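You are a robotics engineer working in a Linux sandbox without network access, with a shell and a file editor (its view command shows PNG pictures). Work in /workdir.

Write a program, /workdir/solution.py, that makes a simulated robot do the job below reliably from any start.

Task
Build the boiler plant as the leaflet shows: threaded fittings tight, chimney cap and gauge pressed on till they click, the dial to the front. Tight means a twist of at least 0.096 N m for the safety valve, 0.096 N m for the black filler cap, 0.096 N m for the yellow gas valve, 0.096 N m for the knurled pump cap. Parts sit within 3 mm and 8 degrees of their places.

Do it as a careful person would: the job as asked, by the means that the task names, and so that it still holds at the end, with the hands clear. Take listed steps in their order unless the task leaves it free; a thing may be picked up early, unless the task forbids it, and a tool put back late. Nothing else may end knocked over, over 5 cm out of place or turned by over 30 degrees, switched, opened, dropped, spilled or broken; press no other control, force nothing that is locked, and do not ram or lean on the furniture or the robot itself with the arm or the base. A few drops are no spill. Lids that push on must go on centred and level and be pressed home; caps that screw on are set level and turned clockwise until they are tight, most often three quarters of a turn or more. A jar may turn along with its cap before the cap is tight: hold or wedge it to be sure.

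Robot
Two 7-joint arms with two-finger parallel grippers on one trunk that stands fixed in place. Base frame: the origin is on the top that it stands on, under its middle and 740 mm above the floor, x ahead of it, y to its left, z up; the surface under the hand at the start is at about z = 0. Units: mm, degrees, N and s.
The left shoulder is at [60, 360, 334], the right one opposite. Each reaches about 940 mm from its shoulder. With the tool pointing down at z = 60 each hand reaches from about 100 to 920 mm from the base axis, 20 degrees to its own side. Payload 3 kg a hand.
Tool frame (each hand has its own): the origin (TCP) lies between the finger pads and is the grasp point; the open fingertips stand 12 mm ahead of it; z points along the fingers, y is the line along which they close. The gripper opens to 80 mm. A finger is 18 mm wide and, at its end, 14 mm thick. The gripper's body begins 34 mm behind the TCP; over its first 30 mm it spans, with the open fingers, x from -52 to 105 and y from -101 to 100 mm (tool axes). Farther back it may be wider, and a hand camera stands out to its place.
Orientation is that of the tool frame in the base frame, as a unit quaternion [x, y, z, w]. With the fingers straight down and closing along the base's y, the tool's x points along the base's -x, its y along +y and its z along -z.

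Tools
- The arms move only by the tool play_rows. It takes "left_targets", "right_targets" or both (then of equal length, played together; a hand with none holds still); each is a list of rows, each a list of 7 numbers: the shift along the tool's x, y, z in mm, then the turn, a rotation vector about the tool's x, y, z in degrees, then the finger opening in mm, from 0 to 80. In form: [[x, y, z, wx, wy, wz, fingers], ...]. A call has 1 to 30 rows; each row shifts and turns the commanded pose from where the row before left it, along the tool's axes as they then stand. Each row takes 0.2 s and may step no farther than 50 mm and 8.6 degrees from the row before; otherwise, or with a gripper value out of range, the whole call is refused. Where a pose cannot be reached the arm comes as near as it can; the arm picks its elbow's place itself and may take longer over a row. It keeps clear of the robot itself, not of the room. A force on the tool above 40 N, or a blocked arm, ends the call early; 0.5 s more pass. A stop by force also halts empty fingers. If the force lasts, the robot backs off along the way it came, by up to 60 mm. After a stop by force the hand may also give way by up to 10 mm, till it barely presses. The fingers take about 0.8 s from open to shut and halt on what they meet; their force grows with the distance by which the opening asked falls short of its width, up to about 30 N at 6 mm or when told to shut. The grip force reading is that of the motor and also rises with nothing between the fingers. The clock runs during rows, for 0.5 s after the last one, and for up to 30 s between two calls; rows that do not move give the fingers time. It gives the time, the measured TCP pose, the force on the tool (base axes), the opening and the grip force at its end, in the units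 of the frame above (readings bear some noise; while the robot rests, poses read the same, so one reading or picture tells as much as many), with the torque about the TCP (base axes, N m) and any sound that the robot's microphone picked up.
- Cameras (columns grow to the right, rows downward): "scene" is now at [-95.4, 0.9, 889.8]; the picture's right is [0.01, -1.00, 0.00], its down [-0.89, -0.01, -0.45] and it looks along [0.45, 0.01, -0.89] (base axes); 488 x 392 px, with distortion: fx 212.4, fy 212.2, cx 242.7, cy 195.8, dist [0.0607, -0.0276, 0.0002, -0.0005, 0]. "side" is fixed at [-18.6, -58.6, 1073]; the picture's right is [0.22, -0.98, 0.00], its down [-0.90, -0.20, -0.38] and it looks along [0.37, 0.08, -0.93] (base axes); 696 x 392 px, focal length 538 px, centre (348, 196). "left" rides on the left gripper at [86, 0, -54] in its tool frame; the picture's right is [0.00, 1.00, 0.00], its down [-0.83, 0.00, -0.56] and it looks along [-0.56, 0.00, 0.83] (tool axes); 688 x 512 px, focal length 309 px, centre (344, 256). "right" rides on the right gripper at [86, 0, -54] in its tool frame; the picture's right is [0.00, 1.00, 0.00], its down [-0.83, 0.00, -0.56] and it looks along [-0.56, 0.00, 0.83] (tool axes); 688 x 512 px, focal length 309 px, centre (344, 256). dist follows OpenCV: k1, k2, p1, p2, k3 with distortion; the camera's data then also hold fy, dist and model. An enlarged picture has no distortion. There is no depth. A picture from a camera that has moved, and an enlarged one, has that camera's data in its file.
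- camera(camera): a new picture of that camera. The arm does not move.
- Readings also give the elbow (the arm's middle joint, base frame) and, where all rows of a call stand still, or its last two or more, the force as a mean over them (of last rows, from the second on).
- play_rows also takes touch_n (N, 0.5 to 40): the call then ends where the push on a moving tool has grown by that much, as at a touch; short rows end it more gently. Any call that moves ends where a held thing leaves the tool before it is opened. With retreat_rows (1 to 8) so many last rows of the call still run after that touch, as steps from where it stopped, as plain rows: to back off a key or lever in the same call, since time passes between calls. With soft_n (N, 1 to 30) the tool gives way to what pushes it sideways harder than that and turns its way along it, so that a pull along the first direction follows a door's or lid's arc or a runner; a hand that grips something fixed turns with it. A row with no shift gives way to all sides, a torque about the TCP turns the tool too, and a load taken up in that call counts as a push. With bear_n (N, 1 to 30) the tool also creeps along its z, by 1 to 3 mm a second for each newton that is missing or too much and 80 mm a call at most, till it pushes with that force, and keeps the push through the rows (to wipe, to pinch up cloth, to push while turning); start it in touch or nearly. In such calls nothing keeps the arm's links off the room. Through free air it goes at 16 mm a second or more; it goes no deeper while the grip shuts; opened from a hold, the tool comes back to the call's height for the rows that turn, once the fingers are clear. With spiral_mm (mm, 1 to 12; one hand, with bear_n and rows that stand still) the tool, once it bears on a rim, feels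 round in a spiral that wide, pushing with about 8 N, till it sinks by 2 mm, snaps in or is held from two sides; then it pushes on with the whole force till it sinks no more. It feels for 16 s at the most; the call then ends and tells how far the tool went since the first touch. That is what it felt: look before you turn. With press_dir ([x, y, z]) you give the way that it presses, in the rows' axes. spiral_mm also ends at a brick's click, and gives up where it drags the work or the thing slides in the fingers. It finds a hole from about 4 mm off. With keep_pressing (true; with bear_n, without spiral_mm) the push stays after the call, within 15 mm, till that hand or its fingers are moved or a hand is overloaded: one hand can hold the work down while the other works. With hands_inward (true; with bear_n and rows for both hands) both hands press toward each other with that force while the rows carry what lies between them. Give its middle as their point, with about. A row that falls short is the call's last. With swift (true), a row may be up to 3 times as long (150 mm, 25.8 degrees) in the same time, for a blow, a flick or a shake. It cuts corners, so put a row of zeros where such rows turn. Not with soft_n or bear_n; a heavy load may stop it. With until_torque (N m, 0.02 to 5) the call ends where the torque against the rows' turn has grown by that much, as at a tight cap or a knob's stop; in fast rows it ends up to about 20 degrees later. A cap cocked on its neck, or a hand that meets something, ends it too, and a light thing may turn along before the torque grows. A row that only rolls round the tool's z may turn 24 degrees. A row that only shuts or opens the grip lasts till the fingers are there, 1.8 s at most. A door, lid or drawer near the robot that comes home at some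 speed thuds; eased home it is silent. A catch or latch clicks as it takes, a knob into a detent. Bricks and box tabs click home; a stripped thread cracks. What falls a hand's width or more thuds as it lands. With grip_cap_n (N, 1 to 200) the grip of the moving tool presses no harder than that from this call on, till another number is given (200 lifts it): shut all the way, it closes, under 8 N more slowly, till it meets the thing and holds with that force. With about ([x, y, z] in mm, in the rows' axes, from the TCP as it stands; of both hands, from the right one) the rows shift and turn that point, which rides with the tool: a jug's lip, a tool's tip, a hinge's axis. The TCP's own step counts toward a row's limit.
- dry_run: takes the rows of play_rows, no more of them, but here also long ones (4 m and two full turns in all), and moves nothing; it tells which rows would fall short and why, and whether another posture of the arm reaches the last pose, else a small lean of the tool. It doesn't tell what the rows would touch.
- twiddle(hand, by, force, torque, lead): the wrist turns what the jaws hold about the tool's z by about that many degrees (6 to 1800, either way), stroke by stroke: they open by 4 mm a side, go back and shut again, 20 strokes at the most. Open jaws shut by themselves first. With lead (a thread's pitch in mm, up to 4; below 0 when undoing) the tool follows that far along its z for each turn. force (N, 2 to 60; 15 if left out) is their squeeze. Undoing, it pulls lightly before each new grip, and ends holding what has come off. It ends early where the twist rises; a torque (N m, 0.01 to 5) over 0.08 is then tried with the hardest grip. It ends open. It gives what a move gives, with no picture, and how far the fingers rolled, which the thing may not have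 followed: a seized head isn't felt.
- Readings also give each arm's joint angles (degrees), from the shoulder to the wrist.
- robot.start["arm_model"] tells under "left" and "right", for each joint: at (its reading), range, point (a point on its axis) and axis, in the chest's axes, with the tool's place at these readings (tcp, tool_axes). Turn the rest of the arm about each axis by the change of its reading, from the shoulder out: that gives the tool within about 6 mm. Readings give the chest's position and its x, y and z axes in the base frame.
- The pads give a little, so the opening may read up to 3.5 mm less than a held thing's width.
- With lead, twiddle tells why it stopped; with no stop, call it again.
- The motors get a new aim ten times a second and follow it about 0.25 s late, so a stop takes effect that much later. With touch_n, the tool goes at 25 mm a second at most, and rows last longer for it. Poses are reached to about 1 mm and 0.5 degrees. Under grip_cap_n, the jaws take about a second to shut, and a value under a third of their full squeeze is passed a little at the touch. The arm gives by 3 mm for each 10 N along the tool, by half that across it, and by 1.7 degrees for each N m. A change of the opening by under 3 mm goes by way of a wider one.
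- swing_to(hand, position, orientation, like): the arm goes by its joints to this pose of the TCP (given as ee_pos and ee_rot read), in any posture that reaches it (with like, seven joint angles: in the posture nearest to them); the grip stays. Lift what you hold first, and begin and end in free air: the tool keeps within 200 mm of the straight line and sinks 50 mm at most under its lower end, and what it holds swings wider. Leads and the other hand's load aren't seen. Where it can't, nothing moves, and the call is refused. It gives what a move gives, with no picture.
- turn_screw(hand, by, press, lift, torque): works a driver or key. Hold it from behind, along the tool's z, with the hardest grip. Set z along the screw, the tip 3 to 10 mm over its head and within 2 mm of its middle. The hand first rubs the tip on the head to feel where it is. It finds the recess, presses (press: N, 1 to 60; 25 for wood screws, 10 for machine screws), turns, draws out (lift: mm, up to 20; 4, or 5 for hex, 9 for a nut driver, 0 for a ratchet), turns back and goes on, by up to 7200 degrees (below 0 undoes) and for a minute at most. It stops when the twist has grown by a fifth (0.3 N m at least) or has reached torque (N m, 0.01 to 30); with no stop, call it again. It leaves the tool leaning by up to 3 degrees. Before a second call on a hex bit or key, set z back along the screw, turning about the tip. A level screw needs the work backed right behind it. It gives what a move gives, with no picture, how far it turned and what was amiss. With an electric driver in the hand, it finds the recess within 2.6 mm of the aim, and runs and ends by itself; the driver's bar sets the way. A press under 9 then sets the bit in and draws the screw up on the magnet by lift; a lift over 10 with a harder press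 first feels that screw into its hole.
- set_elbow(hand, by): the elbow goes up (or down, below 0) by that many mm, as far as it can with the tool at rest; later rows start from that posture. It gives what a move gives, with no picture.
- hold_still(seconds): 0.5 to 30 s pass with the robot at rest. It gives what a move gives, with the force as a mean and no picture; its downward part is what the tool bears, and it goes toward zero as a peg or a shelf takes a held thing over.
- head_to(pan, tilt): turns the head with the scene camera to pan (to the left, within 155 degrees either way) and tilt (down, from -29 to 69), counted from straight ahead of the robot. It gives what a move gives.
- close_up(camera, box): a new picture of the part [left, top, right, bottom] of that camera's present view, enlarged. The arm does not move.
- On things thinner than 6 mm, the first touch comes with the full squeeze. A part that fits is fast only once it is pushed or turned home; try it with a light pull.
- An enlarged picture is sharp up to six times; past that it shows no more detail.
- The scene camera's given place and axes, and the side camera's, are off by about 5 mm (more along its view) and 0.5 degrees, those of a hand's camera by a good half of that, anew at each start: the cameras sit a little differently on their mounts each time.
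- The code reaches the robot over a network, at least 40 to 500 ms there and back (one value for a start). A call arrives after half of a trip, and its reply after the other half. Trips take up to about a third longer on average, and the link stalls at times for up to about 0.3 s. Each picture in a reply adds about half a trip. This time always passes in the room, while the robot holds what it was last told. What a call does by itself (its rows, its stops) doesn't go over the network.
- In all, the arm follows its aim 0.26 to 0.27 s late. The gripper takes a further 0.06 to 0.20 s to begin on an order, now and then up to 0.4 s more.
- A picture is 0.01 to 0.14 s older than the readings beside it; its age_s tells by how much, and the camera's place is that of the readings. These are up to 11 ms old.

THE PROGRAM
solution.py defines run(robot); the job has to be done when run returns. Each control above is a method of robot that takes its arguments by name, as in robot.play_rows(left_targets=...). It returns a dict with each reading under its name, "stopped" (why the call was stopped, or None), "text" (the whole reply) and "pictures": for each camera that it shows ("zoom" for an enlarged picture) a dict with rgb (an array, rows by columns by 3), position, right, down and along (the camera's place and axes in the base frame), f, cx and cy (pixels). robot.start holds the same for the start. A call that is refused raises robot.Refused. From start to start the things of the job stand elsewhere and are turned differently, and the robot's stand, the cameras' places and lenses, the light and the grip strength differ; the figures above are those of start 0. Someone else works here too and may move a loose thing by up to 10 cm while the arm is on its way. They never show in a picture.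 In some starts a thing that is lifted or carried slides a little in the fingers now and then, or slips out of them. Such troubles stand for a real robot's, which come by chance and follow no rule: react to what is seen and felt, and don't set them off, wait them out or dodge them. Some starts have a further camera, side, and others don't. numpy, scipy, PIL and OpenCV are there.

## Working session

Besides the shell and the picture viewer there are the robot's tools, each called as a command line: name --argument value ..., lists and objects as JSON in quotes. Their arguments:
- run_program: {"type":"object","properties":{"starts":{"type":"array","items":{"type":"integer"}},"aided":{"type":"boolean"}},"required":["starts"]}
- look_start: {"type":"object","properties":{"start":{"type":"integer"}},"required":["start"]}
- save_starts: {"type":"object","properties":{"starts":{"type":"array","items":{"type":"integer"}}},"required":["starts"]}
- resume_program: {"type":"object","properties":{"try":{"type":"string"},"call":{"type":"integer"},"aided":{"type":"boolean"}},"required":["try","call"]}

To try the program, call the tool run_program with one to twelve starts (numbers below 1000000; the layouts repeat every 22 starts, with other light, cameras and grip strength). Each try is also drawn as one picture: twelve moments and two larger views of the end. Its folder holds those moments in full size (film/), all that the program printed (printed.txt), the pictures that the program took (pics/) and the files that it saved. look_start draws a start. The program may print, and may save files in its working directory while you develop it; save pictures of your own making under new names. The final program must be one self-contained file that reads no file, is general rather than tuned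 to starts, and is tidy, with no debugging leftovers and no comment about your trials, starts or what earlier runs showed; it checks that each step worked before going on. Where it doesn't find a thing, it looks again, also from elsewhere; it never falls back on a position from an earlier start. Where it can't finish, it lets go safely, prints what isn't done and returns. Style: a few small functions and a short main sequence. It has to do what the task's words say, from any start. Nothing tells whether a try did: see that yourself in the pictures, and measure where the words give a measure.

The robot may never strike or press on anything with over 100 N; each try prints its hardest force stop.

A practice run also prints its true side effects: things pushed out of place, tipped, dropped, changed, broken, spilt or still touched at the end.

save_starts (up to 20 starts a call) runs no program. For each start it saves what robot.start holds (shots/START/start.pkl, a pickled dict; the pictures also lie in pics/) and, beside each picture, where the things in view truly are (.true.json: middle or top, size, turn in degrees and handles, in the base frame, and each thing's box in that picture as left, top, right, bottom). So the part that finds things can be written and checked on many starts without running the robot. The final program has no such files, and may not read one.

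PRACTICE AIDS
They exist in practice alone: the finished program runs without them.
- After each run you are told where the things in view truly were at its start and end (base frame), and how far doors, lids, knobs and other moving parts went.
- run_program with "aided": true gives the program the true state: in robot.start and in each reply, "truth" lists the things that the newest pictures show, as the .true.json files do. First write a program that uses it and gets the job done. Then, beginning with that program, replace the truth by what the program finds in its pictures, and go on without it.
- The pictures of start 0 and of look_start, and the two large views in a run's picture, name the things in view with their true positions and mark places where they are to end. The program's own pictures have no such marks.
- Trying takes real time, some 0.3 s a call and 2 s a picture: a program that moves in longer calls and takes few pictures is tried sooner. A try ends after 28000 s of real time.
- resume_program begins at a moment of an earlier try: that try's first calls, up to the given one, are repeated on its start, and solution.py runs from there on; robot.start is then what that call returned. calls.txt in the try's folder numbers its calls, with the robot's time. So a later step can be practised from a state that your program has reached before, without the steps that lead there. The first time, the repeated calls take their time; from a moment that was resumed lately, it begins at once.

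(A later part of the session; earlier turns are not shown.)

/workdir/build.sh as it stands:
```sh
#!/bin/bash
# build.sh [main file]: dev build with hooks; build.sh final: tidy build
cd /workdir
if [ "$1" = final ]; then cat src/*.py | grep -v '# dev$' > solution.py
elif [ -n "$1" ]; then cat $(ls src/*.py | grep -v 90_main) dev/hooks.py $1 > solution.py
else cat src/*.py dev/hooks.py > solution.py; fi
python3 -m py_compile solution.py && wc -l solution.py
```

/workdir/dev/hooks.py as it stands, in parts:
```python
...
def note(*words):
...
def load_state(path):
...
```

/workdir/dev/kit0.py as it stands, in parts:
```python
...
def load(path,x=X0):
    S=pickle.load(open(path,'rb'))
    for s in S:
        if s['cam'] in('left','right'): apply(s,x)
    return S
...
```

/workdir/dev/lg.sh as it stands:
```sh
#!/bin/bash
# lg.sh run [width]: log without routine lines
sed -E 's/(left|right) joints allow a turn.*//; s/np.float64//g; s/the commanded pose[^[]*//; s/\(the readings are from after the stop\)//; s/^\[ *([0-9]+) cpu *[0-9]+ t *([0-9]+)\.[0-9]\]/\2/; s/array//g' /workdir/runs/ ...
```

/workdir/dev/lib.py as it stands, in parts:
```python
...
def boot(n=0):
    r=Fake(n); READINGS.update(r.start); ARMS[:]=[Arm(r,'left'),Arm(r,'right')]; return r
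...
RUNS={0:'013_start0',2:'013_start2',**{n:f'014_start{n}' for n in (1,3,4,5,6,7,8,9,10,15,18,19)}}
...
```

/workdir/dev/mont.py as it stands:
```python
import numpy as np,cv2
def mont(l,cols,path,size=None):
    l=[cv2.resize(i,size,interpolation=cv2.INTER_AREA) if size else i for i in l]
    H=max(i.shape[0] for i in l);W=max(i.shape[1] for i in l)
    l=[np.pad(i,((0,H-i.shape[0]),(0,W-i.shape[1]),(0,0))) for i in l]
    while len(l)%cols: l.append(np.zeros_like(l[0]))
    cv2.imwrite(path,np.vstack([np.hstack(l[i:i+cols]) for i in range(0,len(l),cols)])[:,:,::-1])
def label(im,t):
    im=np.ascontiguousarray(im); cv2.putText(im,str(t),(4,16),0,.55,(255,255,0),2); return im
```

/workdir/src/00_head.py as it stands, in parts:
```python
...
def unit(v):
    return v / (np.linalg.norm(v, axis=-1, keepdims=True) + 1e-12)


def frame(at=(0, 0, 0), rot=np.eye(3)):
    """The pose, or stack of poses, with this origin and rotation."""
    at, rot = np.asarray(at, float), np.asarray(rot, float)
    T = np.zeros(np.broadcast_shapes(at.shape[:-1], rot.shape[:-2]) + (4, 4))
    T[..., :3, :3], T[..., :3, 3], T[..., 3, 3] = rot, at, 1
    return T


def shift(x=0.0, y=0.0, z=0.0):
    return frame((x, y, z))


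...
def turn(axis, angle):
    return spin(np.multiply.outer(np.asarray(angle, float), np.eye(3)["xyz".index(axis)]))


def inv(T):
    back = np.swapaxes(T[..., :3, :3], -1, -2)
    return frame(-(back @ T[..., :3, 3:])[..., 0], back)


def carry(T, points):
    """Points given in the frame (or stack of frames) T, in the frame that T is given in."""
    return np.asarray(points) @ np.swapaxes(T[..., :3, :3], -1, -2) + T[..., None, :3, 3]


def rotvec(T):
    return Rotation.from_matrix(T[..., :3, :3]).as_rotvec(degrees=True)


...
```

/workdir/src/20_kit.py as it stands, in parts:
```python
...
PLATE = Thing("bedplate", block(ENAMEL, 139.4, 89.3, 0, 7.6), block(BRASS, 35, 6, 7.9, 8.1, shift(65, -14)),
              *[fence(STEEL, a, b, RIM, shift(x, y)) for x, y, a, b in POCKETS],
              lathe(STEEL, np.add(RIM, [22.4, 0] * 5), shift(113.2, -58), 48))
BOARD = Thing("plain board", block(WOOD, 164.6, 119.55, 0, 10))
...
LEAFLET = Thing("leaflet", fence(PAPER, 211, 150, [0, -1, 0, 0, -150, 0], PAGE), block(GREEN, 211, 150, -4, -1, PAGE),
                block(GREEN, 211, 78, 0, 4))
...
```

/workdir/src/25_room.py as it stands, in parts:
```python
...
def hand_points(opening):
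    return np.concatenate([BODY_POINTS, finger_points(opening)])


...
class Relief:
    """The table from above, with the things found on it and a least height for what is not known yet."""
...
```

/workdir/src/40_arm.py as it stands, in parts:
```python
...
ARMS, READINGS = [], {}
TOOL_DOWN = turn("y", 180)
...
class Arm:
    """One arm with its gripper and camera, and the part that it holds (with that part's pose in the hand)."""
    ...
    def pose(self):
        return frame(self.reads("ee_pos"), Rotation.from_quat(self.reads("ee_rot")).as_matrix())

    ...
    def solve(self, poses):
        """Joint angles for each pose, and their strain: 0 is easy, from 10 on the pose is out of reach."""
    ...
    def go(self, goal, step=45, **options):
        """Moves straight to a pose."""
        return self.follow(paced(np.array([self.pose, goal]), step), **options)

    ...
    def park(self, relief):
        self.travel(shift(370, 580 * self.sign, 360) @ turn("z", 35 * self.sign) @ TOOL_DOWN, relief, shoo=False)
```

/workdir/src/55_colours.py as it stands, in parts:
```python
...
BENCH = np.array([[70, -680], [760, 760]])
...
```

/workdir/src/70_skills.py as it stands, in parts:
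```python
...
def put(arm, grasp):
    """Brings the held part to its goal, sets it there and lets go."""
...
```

View /workdir/runs/015_start9/film.png

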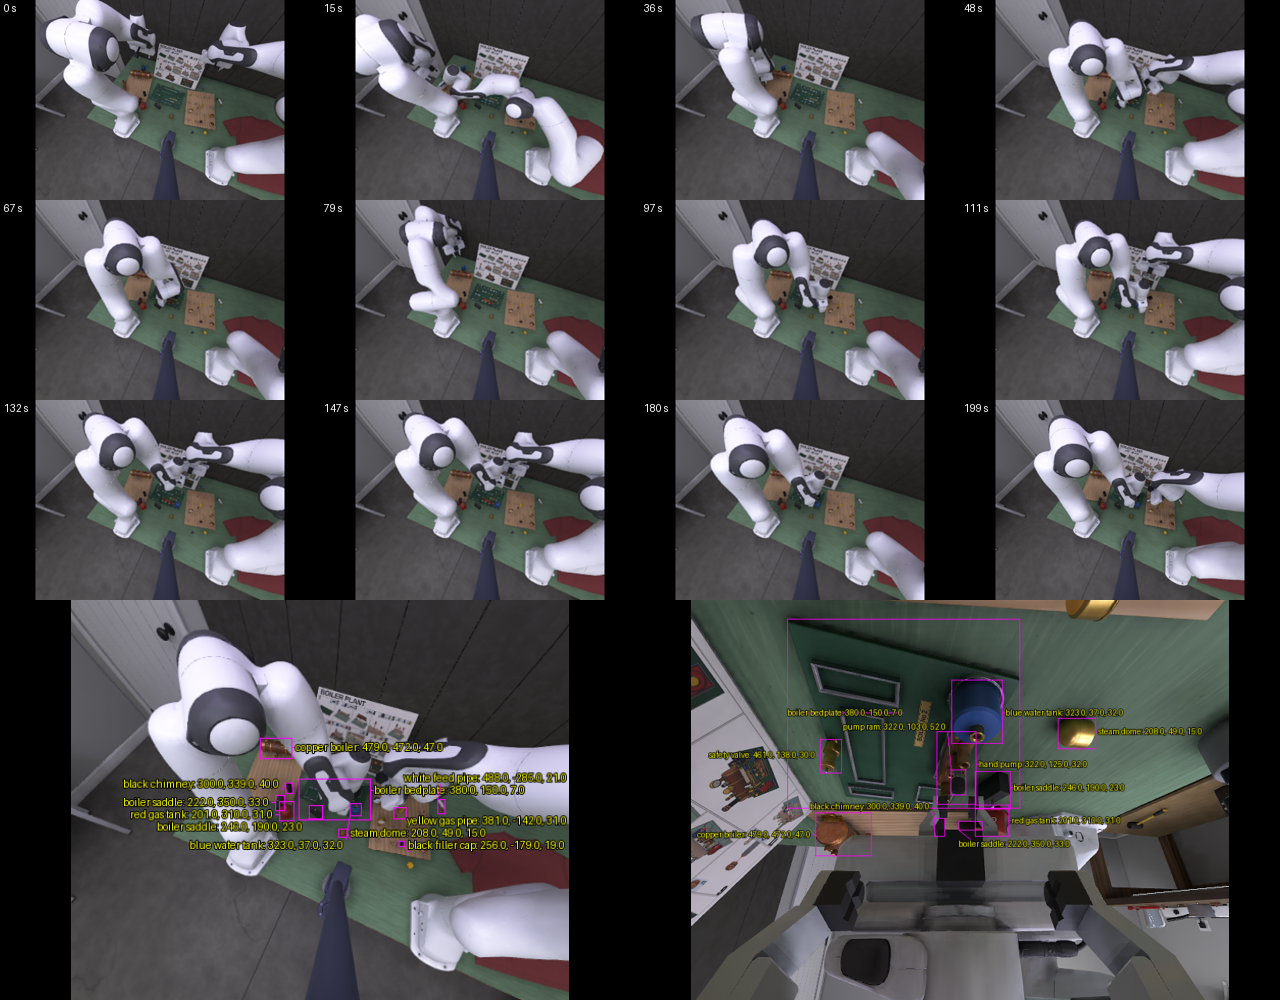

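```bash
cd /workdir && cat > /tmp/a.py <<'EOF'
exec(open('/workdir/dev/lib.py').read())
boot(0)
for n in RUNS:
    load_state(f'data/state{n}.pkl'); print(n, BENCH.ravel(), LEAFLET.pose[:2,3].round(), BOARD.pose[:2,3].round(), PLATE.pose[:2,3].round())
ims=[]
for n in RUNS:
    f=sorted(glob.glob(f'runs/{RUNS[n]}/film/*'))[0]
    im=cv2.imread(f)[...,::-1]; ims.append(label(cv2.resize(im,(320,256)),str(n)))
mont(ims,5,'tmp/a.png')
EOF
python3 /tmp/a.py; grep -h -m1 "meet the robot's body" runs/015_start3/log.txt | cut -c1-400; grep -B6 -m1 "meet the robot's body" runs/015_start3/log.txt | grep -E "travel|view" | cut -c1-250;  dev/lg.sh 015_start19 | grep -v " travel "| head -24
```

```text
0 [  70 -680  710  525] [608.  -1.] [375. 299.] [380.  -1.]
2 [  70 -680  715  635] [613. 137.] [366. 419.] [254. 100.]
1 [  70 -680  705  485] [609. -50.] [375. 250.] [380. -50.]
3 [  70 -680  710  480] [608. -48.] [381. 260.] [379. -49.]
4 [  70 -680  705  530] [612.  -1.] [375. 307.] [380.  -0.]
5 [  70 -680  720  630] [608. 101.] [374. 400.] [320.  83.]
6 [  70 -680  720  580] [613.  29.] [370. 354.] [380.  49.]
7 [  70 -680  710  580] [608.  52.] [374. 351.] [380.  51.]
8 [  70 -680  710  480] [609. -50.] [375. 250.] [380. -50.]
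9 [  70 -680  705  675] [608. 151.] [375. 451.] [380. 150.]
10 [  70 -680  710  575] [609.  51.] [375. 350.] [380.  50.]
15 [  70 -680  715  475] [611. -55.] [374. 250.] [380. -50.]
18 [  70 -680  705  690] [607. 152.] [373. 451.] [330. 159.]
19 [  70 -680  725  485] [609. -50.] [359. 256.] [339. -80.]
[  23 cpu   2 t  14.3]   play right 15   [219.6 244.2 110.9] F [ 0.7  0.2 -0.3] T [ 0.    0.   -0.02] w 35.5 right hand out of reach, approached as far as the arm can: row 2 (row 2: the arm would meet the robot's body; short by 3.0 mm and 1.0 degrees) right joints allow a turn about the tool's z of: [150.0, 0.0]
[  17 cpu   1 t   9.5] travel right 1.62 0.25 [  67.79   45.27    1.93   78.8    10.66   83.7  -159.31] [  37.5   56.4   45.8   77.8  -21.3   86.1 -141.6]
[  20 cpu   1 t  10.9] view 1 right f 925 [316.36 315.37 135.26]
14   choose left saddle [178.95 141.7   22.43] tilt 0 0.17 1.06 0.72 t16 | 0.56 1.12 0.78 t0 | 0.13 0.97 0.56 t106 | 0.08 1.00 0.59 t99 | 0.13 0.96 0.60 t67 | 0.08 0.92 0.53 t74 | 0.14 0.86 0.54 t69 |
14 inspect left saddle ((0.5573373759484852), (0.7800888704871194)) d[-0.96  0.2  -0.51] tilt 0.1 yaw -0.0
14 PLAN left saddle 3.64 right 59.50 75.50 [-0.78  0.   39.03] 5.00 ['bedplate']
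17   play right 7   [204.3 205.4 118.8] F [ 0.6 -0.2 -0.1] T [ 0.03  0.   -0.01] w 75.7 right hand out of reach, approached as far as the arm can: row 2 (row 2: the arm would meet the robot's body; sh
18   play right 7   [204.4 205.3 118.9] F [ 0.8 -0.5  0.6] T [-0.04  0.   -0.02] w 75.7 right hand out of reach, approached as far as the arm can: row 1 (row 1: the arm would meet the robot's body; sh
18 TROUBLE the right arm did not get where it should
27   choose right saddle [313.07 107.59  28.92] tilt 13 0.45 0.99 0.76 t13 | 0.52 0.96 0.76 t167 | 0.12 1.07 0.60 t73 | 0.07 0.99 0.61 t98 | 0.12 0.99 0.65 t82 | 0.10 1.04 0.58 t92 | 0.18 0.88 0.57 t8
27 inspect right saddle ((0.44843887949870914), (0.7625342680085405)) d[-1.25 -0.25 -0.41] tilt 0.3 yaw 0.3
27 PLAN right saddle 3.63 left 19.70 35.70 [-0.   -0.   38.29] 0.00 ['bedplate']
41 hover right saddle 0.60 d[ 0.87 -0.23  0.07] tilt 0.8 yaw -0.3
41   joint d[0.27 0.05 0.18] tilt 0.6 yaw -0.2
48 gripped right saddle 19.7 19.70 -0.26 0.28 29.0
52   play left 11  stopped in row 11 (left hand): the held thing left the tool; [442.5 -35.9  67.2] F [ 0.1 -0.6 -0.6] T [-0.02  0.03  0.  ] w 0.1 
52 TROUBLE the left arm did not get where it should
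64   choose boiler [464.67 274.22  45.92] tilt 0 0.39 1.00 0.68 t0
64 inspect boiler ((0.38799999618490505), (0.6776877649643439)) d[ 0.12 -0.63 -0.6 ] tilt 0.3 yaw 0.0
```

View /workdir/tmp/a.png

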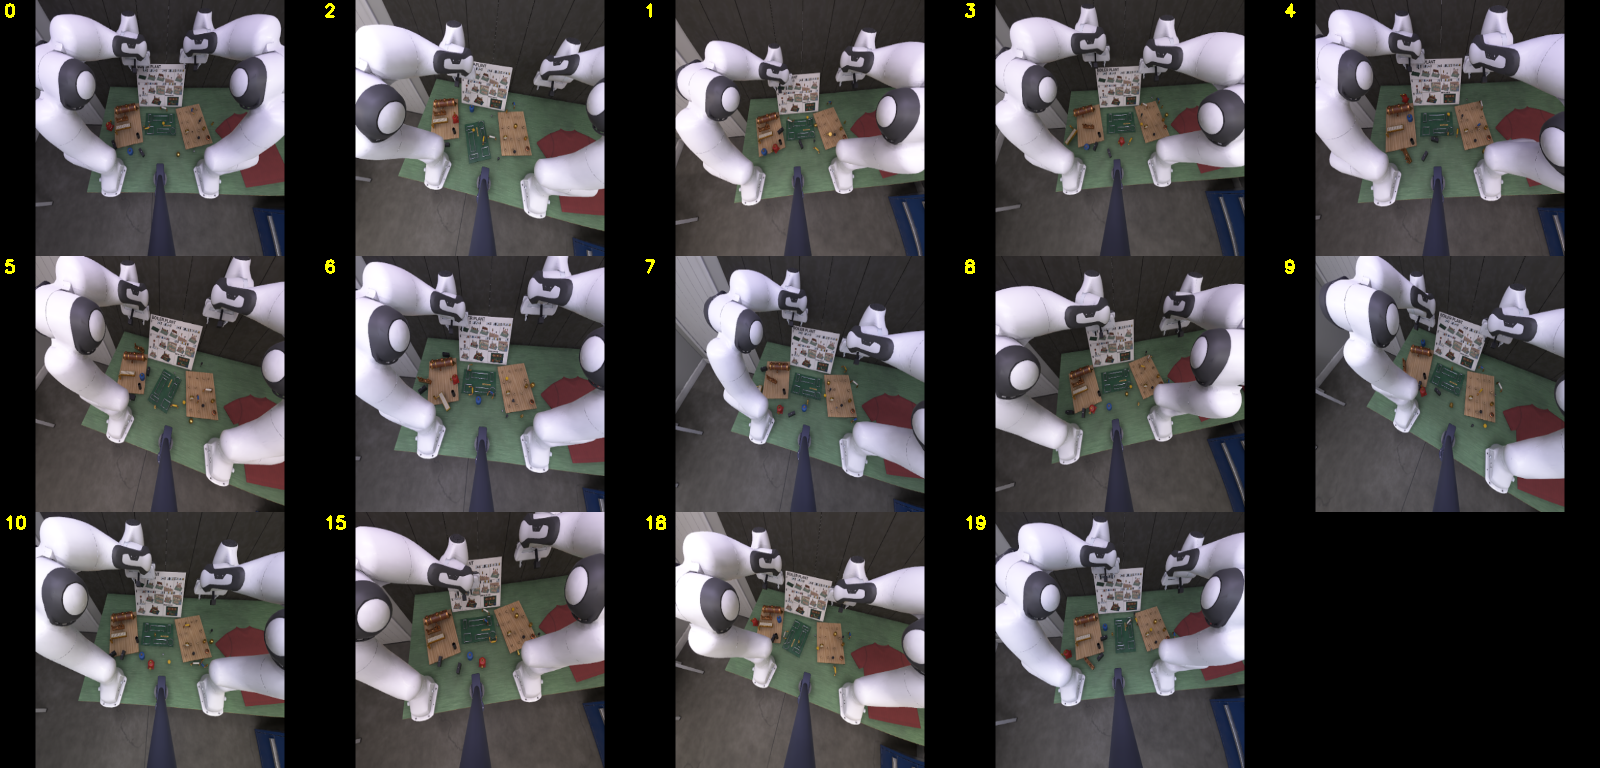

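```bash
cd /workdir
cat > dev/m_t2.py <<'EOF'


def run(robot):
    n = int(_os.getcwd().split("start")[-1])
    READINGS.update(robot.start)
    ARMS[:] = [Arm(robot, "left"), Arm(robot, "right")]
    load_state(f"/workdir/data/state{n}.pkl")
    L, R = ARMS
    for a in ARMS:
        a.go(shift(480, 300 * a.sign, 360) @ TOOL_DOWN); a.park(Relief())
    L.go(shift(370, 300, 300) @ TOOL_DOWN)
    def dry(arm, poses):
        poses = np.array(poses); steps = inv(np.concatenate([[arm.pose], poses[:-1]])) @ poses
        return robot.dry_run(**{f"{arm.side}_targets": np.c_[steps[:, :3, 3], rotvec(steps), np.full(len(steps), 60)].tolist()})
    r = dry(L, [shift(300, 300, 100) @ TOOL_DOWN]); note(r)
    r = dry(L, [shift(300, 300, 100) @ TOOL_DOWN, shift(100, 300, 100) @ TOOL_DOWN, shift(300, 300, 100) @ TOOL_DOWN]); note(r)
    out = []
    rng = np.random.default_rng(0)
    for k in range(150):
        post = [(60, 360), (60, 360), (0, 0), (60, -360)][k % 4]
        b = np.radians(rng.uniform(*[(-100, 80), (-100, 80), (-20, 70), (10, 80)][k % 4])); d = np.array([np.cos(b), np.sin(b), 0])
        rot = turn("z", rng.uniform(-150, 60)) @ turn("y", rng.uniform(-25, 25) * (k % 3 > 0)) @ TOOL_DOWN
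        z = rng.uniform(15, 120)
        poses = [frame(np.r_[post, z] + d * s) @ rot for s in np.arange(330, 70, -10)]
        poses = [shift(380, 200, 200) @ rot] + poses
        t = dry(L, poses)["text"]
        out.append((np.array(poses), t))
        if k < 6: note(t)
    _pickle.dump(out, open("/workdir/data/dry.pkl", "wb"))
EOF
./build.sh dev/m_t2.py
```

```text
1534 solution.py
```

run_program --starts '[3]'

```text
start 3: the program ran to its end; ended at 71 s after 158 calls; force stops 0; side effects: none; picture: runs/016_start3/film.png
truly, at the start (base frame, mm): boiler bedplate middle [380.0, -50.0, 7.0], turned -90.0 degrees; ceramic burner middle [295.0, 434.0, 26.0], turned 144.0 degrees; boiler saddle middle [194.0, 190.0, 23.0], turned 65.0 degrees; boiler saddle middle [138.0, 66.0, 23.0], turned -68.0 degrees; copper boiler middle [482.0, 316.0, 47.0], turned -77.0 degrees; steam dome middle [419.0, -523.0, 15.0], turned -149.0 degrees; black chimney middle [274.0, 154.0, 40.0], turned -80.0 degrees; red gas tank middle [215.0, -43.0, 31.0], turned 126.0 degrees; blue water tank middle [193.0, 264.0, 29.0], turned -135.0 degrees; hand pump middle [354.0, 263.0, 34.0], turned 83.0 degrees; wing valve middle [605.0, -411.0, 6.0], turned -47.0 degrees; pump ram middle [416.0, -262.0, 34.0], turned -175.0 degrees; yellow gas pipe middle [217.0, -130.0, 21.0], turned 141.0 degrees; white feed pipe middle [510.0, -308.0, 31.0], turned -122.0 degrees; blue water pipe middle [560.0, -462.0, 21.0], turned -157.0 degrees; safety valve middle [491.0, -490.0, 22.0], turned 66.0 degrees
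truly, at the end (base frame, mm): boiler bedplate middle [380.0, -50.0, 7.0], turned -90.0 degrees; ceramic burner middle [295.0, 434.0, 26.0], turned 144.0 degrees; boiler saddle middle [194.0, 190.0, 23.0], turned 65.0 degrees; boiler saddle middle [138.0, 66.0, 23.0], turned -68.0 degrees; copper boiler middle [482.0, 316.0, 47.0], turned -77.0 degrees; steam dome middle [419.0, -523.0, 15.0], turned -149.0 degrees; black chimney middle [274.0, 154.0, 40.0], turned -80.0 degrees; red gas tank middle [215.0, -43.0, 31.0], turned 126.0 degrees; blue water tank middle [193.0, 264.0, 29.0], turned -135.0 degrees; hand pump middle [354.0, 263.0, 34.0], turned 83.0 degrees; wing valve middle [605.0, -411.0, 6.0], turned -47.0 degrees; pump ram middle [416.0, -262.0, 34.0], turned -175.0 degrees; yellow gas pipe middle [217.0, -130.0, 21.0], turned 141.0 degrees; white feed pipe middle [510.0, -308.0, 31.0], turned -122.0 degrees; blue water pipe middle [560.0, -462.0, 21.0], turned -157.0 degrees; safety valve middle [491.0, -490.0, 22.0], turned 66.0 degrees
```

```bash
cd /workdir && d=$(ls -d runs/* | tail -1); grep -v "  play " $d/log.txt | cut -c1-900 | head -24; tail -1 $d/log.txt | cut -c1-40
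```

```text
[   2 cpu   0 t   5.5] travel left 0.95 0.17 [-35.36 -31.07   0.   144.97  -0.    66.1   -0.36] [-12.4 -33.3 -20.2 144.6 -11.8  67.4  10.3]
[   5 cpu   0 t   9.9] travel right 3.15 0.31 [-35.36 -31.06  -0.   144.96   0.    66.09  -0.36] [-18.3 -32.5 -15.2 144.7  -9.   67.4   7.5]
[   8 cpu   0 t  14.1] {'stopped': None, 'text': "left hand would fall short: row 1 (row 1: the arm would meet the robot's body; short by 38.0 mm and 0.0 degrees; another posture of the arm reaches the last pose)", 'left hand would fall short': "row 1 (row 1: the arm would meet the robot's body; short by 38.0 mm and 0.0 degrees; another posture of the arm reaches the last pose)", 'pictures': {}}
[   9 cpu   0 t  14.1] {'stopped': None, 'text': "left hand would fall short: row 1, 2, 3 (row 1: the arm would meet the robot's body; short by 38.0 mm and 0.0 degrees; another posture of the arm reaches the last pose)", 'left hand would fall short': "row 1, 2, 3 (row 1: the arm would meet the robot's body; short by 38.0 mm and 0.0 degrees; another posture of the arm reaches the last pose)", 'pictures': {}}
[   9 cpu   0 t  14.1] left hand would fall short: row 15, 16, 17, 18, 19, 20, 21, 22, 23, 24, 25, 26, 27 (row 15: joint 4, 6 at its end (1 is at the shoulder); short by 11.0 mm and 0.0 degrees; no clear posture reaches the last pose from here)
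[  10 cpu   0 t  14.1] left hand would fall short: row 12, 13, 14, 15, 16, 17, 18, 19, 20, 21, 22, 23, 24, 25, 26, 27 (row 12: joint 4 at its end (1 is at the shoulder); short by 7.0 mm and 0.0 degrees; no clear posture reaches the last pose from here)
[  10 cpu   0 t  14.1] left hand would fall short: row 25, 26, 27 (row 25: the arm would meet the robot's body; short by 12.0 mm and 0.0 degrees; no clear posture reaches the last pose from here; it does with the tool turned by [-11.0, 10.0, 0.0] degrees about the base axes)
[  11 cpu   0 t  14.1] left hand would fall short: row 19, 20, 21, 22, 23, 24, 25, 26, 27 (row 19: the arm would meet the other arm; short by 12.0 mm and 0.0 degrees; no clear posture reaches the last pose from here)
[  12 cpu   0 t  14.1] left hand would fall short: row 2, 3, 4, 5, 6, 7, 8, 9, 10, 11, 12, 13, 14, 15, 16, 17, 18, 19, 20, 21, 22, 23, 24, 25, 26, 27 (row 2: the arm would meet the robot's body; short by 351.0 mm and 0.0 degrees; no clear posture reaches the last pose from here)
[  13 cpu   0 t  14.1] left hand would fall short: row 2, 3, 4, 5, 6, 9, 10, 11, 12, 13, 14, 15, 16, 17, 18, 19, 20, 21, 22, 23, 24, 25, 26, 27 (row 2: the arm would meet the robot's body; short by 31.0 mm and 0.0 degrees; no clear posture reaches the last pose from here)
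[  13 cpu   0 t  14.1] left hand would f
```

```bash
cd /workdir && cat > /tmp/a.py <<'EOF'
exec(open('/workdir/dev/lib.py').read())
import re
boot(3); L,R=ARMS
D=pickle.load(open('data/dry.pkl','rb')); pts=hand_points(60)
rows=[]
for k,(P,t) in enumerate(D):
    m=re.search(r'short: row (\d+).*?\(row \d+: ([^;]*); short by ([\d.]+)',t)
    if not m: print(k,'ok',t[:60]); continue
    r=int(m[1])-1; why=m[2][-22:]; sh=float(m[3])
    if r<2 : rows.append((k%4,why,'early',r,P[r,:3,3].round(),sh)); continue
    post=[(60, 360), (60, 360), (0, 0), (60, -360)][k%4]
    p=P[r].copy(); p[:3,3]+=unit(P[r-1,:3,3]-P[r,:3,3])*min(sh,10)
    q=carry(p,pts); dd=np.hypot(*(q[:,:2]-post).T); j=dd.argmin()
    a=L.solve(p[None])[0][0]
    rows.append((k%4,why,'d%.0f'%dd[j],'at',pts[j].round(),'z%.0f'%q[j,2],'tcp d%.0f'%np.hypot(*(p[:2,3]-post)),'bear %.0f'%np.degrees(np.arctan2(*(q[j,:2]-post)[::-1])),'q4 %.0f q6 %.0f'%(a[3],a[5])))
rows.sort(key=lambda r:(max(r[0],1),r[1],r[2]))
for r in rows:
    if 'joint' not in r[1] and 'shoulder' not in r[1]: print(*r)
print(L.low,L.high)
EOF
python3 /tmp/a.py | awk 'NR%1==0' | cut -c1-110 | head -120
```

```text
18 ok every row is in reach
22 ok every row is in reach
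26 ok every row is in reach
70 ok every row is in reach
74 ok every row is in reach
102 ok every row is in reach
118 ok every row is in reach
126 ok every row is in reach
0  meet the robot's body d104 at [110.  22. -66.] z63 tcp d220 bear -5 q4 171 q6 -22
1  meet the robot's body d108 at [  32.  -90. -146.] z201 tcp d218 bear 0 q4 171 q6 70
1  meet the robot's body d110 at [  20.  102. -101.] z137 tcp d225 bear -14 q4 171 q6 21
0  meet the robot's body d121 at [110.  22. -66.] z89 tcp d245 bear -16 q4 171 q6 -13
0  meet the robot's body d123 at [110. -22. -66.] z76 tcp d250 bear 6 q4 171 q6 -30
0  meet the robot's body d146 at [110.  22. -66.] z169 tcp d253 bear -5 q4 171 q6 20
1  meet the robot's body d163 at [  20. -102.  -40.] z156 tcp d265 bear -12 q4 171 q6 26
0  meet the robot's body d169 at [  20.  102. -101.] z203 tcp d264 bear 14 q4 171 q6 16
1  meet the robot's body d188 at [-53.  17. -41.] z79 tcp d237 bear 57 q4 171 q6 5
1  meet the robot's body d82 at [ -32.  -90. -146.] z172 tcp d195 bear 42 q4 171 q6 16
0  meet the robot's body d82 at [ -32.  -90. -146.] z169 tcp d160 bear 30 q4 171 q6 84
0  meet the robot's body d91 at [  20. -102. -101.] z133 tcp d194 bear 50 q4 171 q6 22
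1  meet the robot's body d94 at [110.  22. -66.] z90 tcp d214 bear 29 q4 171 q6 24
1  meet the robot's body d95 at [110.  22. -66.] z89 tcp d194 bear -31 q4 171 q6 -2
1  meet the robot's body d96 at [110.  22. -66.] z100 tcp d190 bear -47 q4 171 q6 47
1  meet the robot's body d96 at [  32.  -90. -146.] z178 tcp d185 bear -93 q4 171 q6 68
1  meet the robot's body d97 at [ -20.  102. -101.] z129 tcp d214 bear -86 q4 171 q6 21
0  meet the robot's body d98 at [-20. 102. -40.] z60 tcp d190 bear -82 q4 171 q6 21
0  meet the robot's body early 1 [248. 632.  59.] 351.0
1  meet the robot's body early 1 [32. 31. 83.] 31.0
0  meet the robot's body early 1 [89. 31. 40.] 32.0
1  meet the robot's body early 1 [250. 630.  85.] 260.0
1  meet the robot's body early 1 [ 9. 34. 77.] 32.0
1  meet the robot's body early 1 [68. 30. 56.] 120.0
0  meet the robot's body early 1 [235. 640.  98.] 352.0
1  meet the robot's body early 1 [120. 684.  56.] 461.0
1  meet the robot's body early 1 [15. 33. 83.] 35.0
0  meet the robot's body early 1 [142. 680.  56.] 423.0
0  meet the robot's body early 1 [190. 663.  79.] 374.0
2  meet the robot's body d14 at [110.  -4. -66.] z132 tcp d134 bear -31 q4 157 q6 15
2  meet the robot's body d14 at [110.  -4. -66.] z128 tcp d100 bear 27 q4 160 q6 12
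2  meet the robot's body d14 at [  32.  -63. -146.] z146 tcp d110 bear -22 q4 152 q6 15
2  meet the robot's body d15 at [ -32.  -90. -146.] z175 tcp d119 bear -1 q4 159 q6 16
2  meet the robot's body d15 at [  32.  -81. -104.] z202 tcp d88 bear -32 q4 167 q6 23
2  meet the robot's body d17 at [  32.  -90. -104.] z164 tcp d105 bear -63 q4 157 q6 13
2  meet the robot's body d20 at [ -32.  -90. -146.] z193 tcp d120 bear 21 q4 169 q6 10
2  meet the robot's body d21 at [110.  22. -66.] z108 tcp d110 bear 14 q4 155 q6 11
2  meet the robot's body d30 at [ -20. -102.  -90.] z133 tcp d129 bear 36 q4 163 q6 5
2  meet the robot's body d31 at [110. -22. -66.] z99 tcp d159 bear 25 q4 166 q6 24
2  meet the robot's body d32 at [  20. -102. -101.] z128 tcp d135 bear -0 q4 164 q6 1
2  meet the robot's body d33 at [  14. -102.  -57.] z94 tcp d135 bear 9 q4 151 q6 36
2  meet the robot's body d36 at [ -20. -102.  -90.] z208 tcp d139 bear 46 q4 171 q6 20
2  meet the robot's body d36 at [110. -22. -66.] z103 tcp d119 bear 107 q4 171 q6 -7
2  meet the robot's body d38 at [110. -13. -66.] z59 tcp d160 bear 11 q4 165 q6 1
2  meet the robot's body d4 at [ -12.  -44. -160.] z227 tcp d85 bear 164 q4 158 q6 42
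2  meet the robot's body d45 at [ 77.  22. -67.] z108 tcp d106 bear -67 q4 155 q6 13
2  meet the robot's body d61 at [-53. -17. -41.] z127 tcp d105 bear 44 q4 167 q6 8
2  meet the robot's body d64 at [  32.  -90. -146.] z187 tcp d168 bear 39 q4 166 q6 6
2  meet the robot's body d7 at [  14.  -90. -146.] z234 tcp d110 bear 38 q4 167 q6 8
2  meet the robot's body d8 at [  32.  -90. -146.] z220 tcp d104 bear 13 q4 166 q6 10
2  meet the robot's body early 1 [196. 266.  54.] 14.0
3  meet the robot's body d100 at [110.  13. -66.] z166 tcp d177 bear 57 q4 126 q6 10
3  meet the robot's body d100 at [  20. -102.  -40.] z74 tcp d198 bear 36 q4 108 q6 46
3  meet the robot's body d100 at [  20. -102. -101.] z160 tcp d198 bear 66 q4 131 q6 24
3  meet the robot's body d100 at [ -20. -102. -101.] z191 tcp d204 bear 72 q4 132 q6 27
3  meet the robot's body d100 at [110.  22. -66.] z97 tcp d209 bear 27 q4 110 q6 32
3  meet the robot's body d101 at [  20. -102.  -40.] z99 tcp d200 bear 47 q4 121 q6 34
3  meet the robot's body d102 at [  20. -102. -101.] z124 tcp d205 bear 45 q4 119 q6 25
3  meet the robot's body d102 at [-53.  17. -41.] z80 tcp d140 bear 71 q4 125 q6 2
3  meet the robot's body d102 at [ -20. -102.  -40.] z88 tcp d204 bear 30 q4 111 q6 15
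3  meet the robot's body d103 at [110. -22. -66.] z84 tcp d215 bear 10 q4 86 q6 41
3  meet the robot's body d103 at [  20. -102.  -95.] z157 tcp d210 bear 62 q4 126 q6 17
3  meet the robot's body d103 at [  20. -102. -101.] z156 tcp d204 bear 39 q4 119 q6 29
3  meet the robot's body d109 at [-53. -17. -77.] z108 tcp d170 bear 14 q4 88 q6 43
3  meet the robot's body d79 at [-53.  17. -41.] z162 tcp d120 bear 39 q4 112 q6 32
3  meet the robot's body d95 at [ -20. -102.  -40.] z87 tcp d155 bear 108 q4 126 q6 12
3  meet the robot's body d95 at [110. -22. -66.] z125 tcp d189 bear 60 q4 111 q6 33
3  meet the robot's body d96 at [110. -22. -66.] z145 tcp d199 bear 83 q4 132 q6 21
3  meet the robot's body d97 at [ -20. -102. -101.] z187 tcp d209 bear 64 q4 122 q6 52
3  meet the robot's body d98 at [110. -22. -66.] z131 tcp d207 bear 58 q4 119 q6 30
3 uld meet the other arm d102 at [ -32.  -90. -146.] z222 tcp d160 bear 73 q4 108 q6 36
3 uld meet the other arm d103 at [-53.  17. -77.] z98 tcp d159 bear 77 q4 121 q6 24
3 uld meet the other arm d106 at [110.  -4. -66.] z119 tcp d228 bear 36 q4 109 q6 42
3 uld meet the other arm d107 at [110. -22. -66.] z137 tcp d200 bear 45 q4 96 q6 39
3 uld meet the other arm d107 at [-53.  17. -41.] z135 tcp d150 bear 77 q4 126 q6 21
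3 uld meet the other arm d109 at [ -32.  -90. -146.] z155 tcp d228 bear 0 q4 59 q6 75
3 uld meet the other arm d112 at [ -20. -102. -101.] z166 tcp d216 bear 13 q4 92 q6 43
3 uld meet the other arm d117 at [-53.  17. -46.] z80 tcp d170 bear 77 q4 123 q6 25
3 uld meet the other arm d117 at [ -32.  -90. -146.] z228 tcp d230 bear 45 q4 95 q6 62
3 uld meet the other arm d125 at [-53.  17. -77.] z134 tcp d180 bear 61 q4 123 q6 27
3 uld meet the other arm d134 at [-53. -17. -77.] z154 tcp d189 bear 68 q4 128 q6 28
3 uld meet the other arm d141 at [ -46.    6. -160.] z251 tcp d220 bear 41 q4 111 q6 43
3 uld meet the other arm d155 at [ -43.  -18. -160.] z226 tcp d224 bear 70 q4 128 q6 37
3 uld meet the other arm d74 at [110.  22. -66.] z220 tcp d150 bear 7 q4 94 q6 42
3 uld meet the other arm d79 at [110. -13. -66.] z184 tcp d190 bear 20 q4 100 q6 44
3 uld meet the other arm d94 at [-53. -17. -41.] z159 tcp d137 bear 58 q4 126 q6 13
3 uld meet the other arm d99 at [ -32.  -90. -146.] z166 tcp d218 bear 24 q4 85 q6 63
3 uld meet the other arm d99 at [  20. -102. -101.] z191 tcp d207 bear 74 q4 132 q6 28
[-164.  -99. -164.    6. -164.  -33. -209.] [164.  99. 164. 174. 164. 179. 119.]
```

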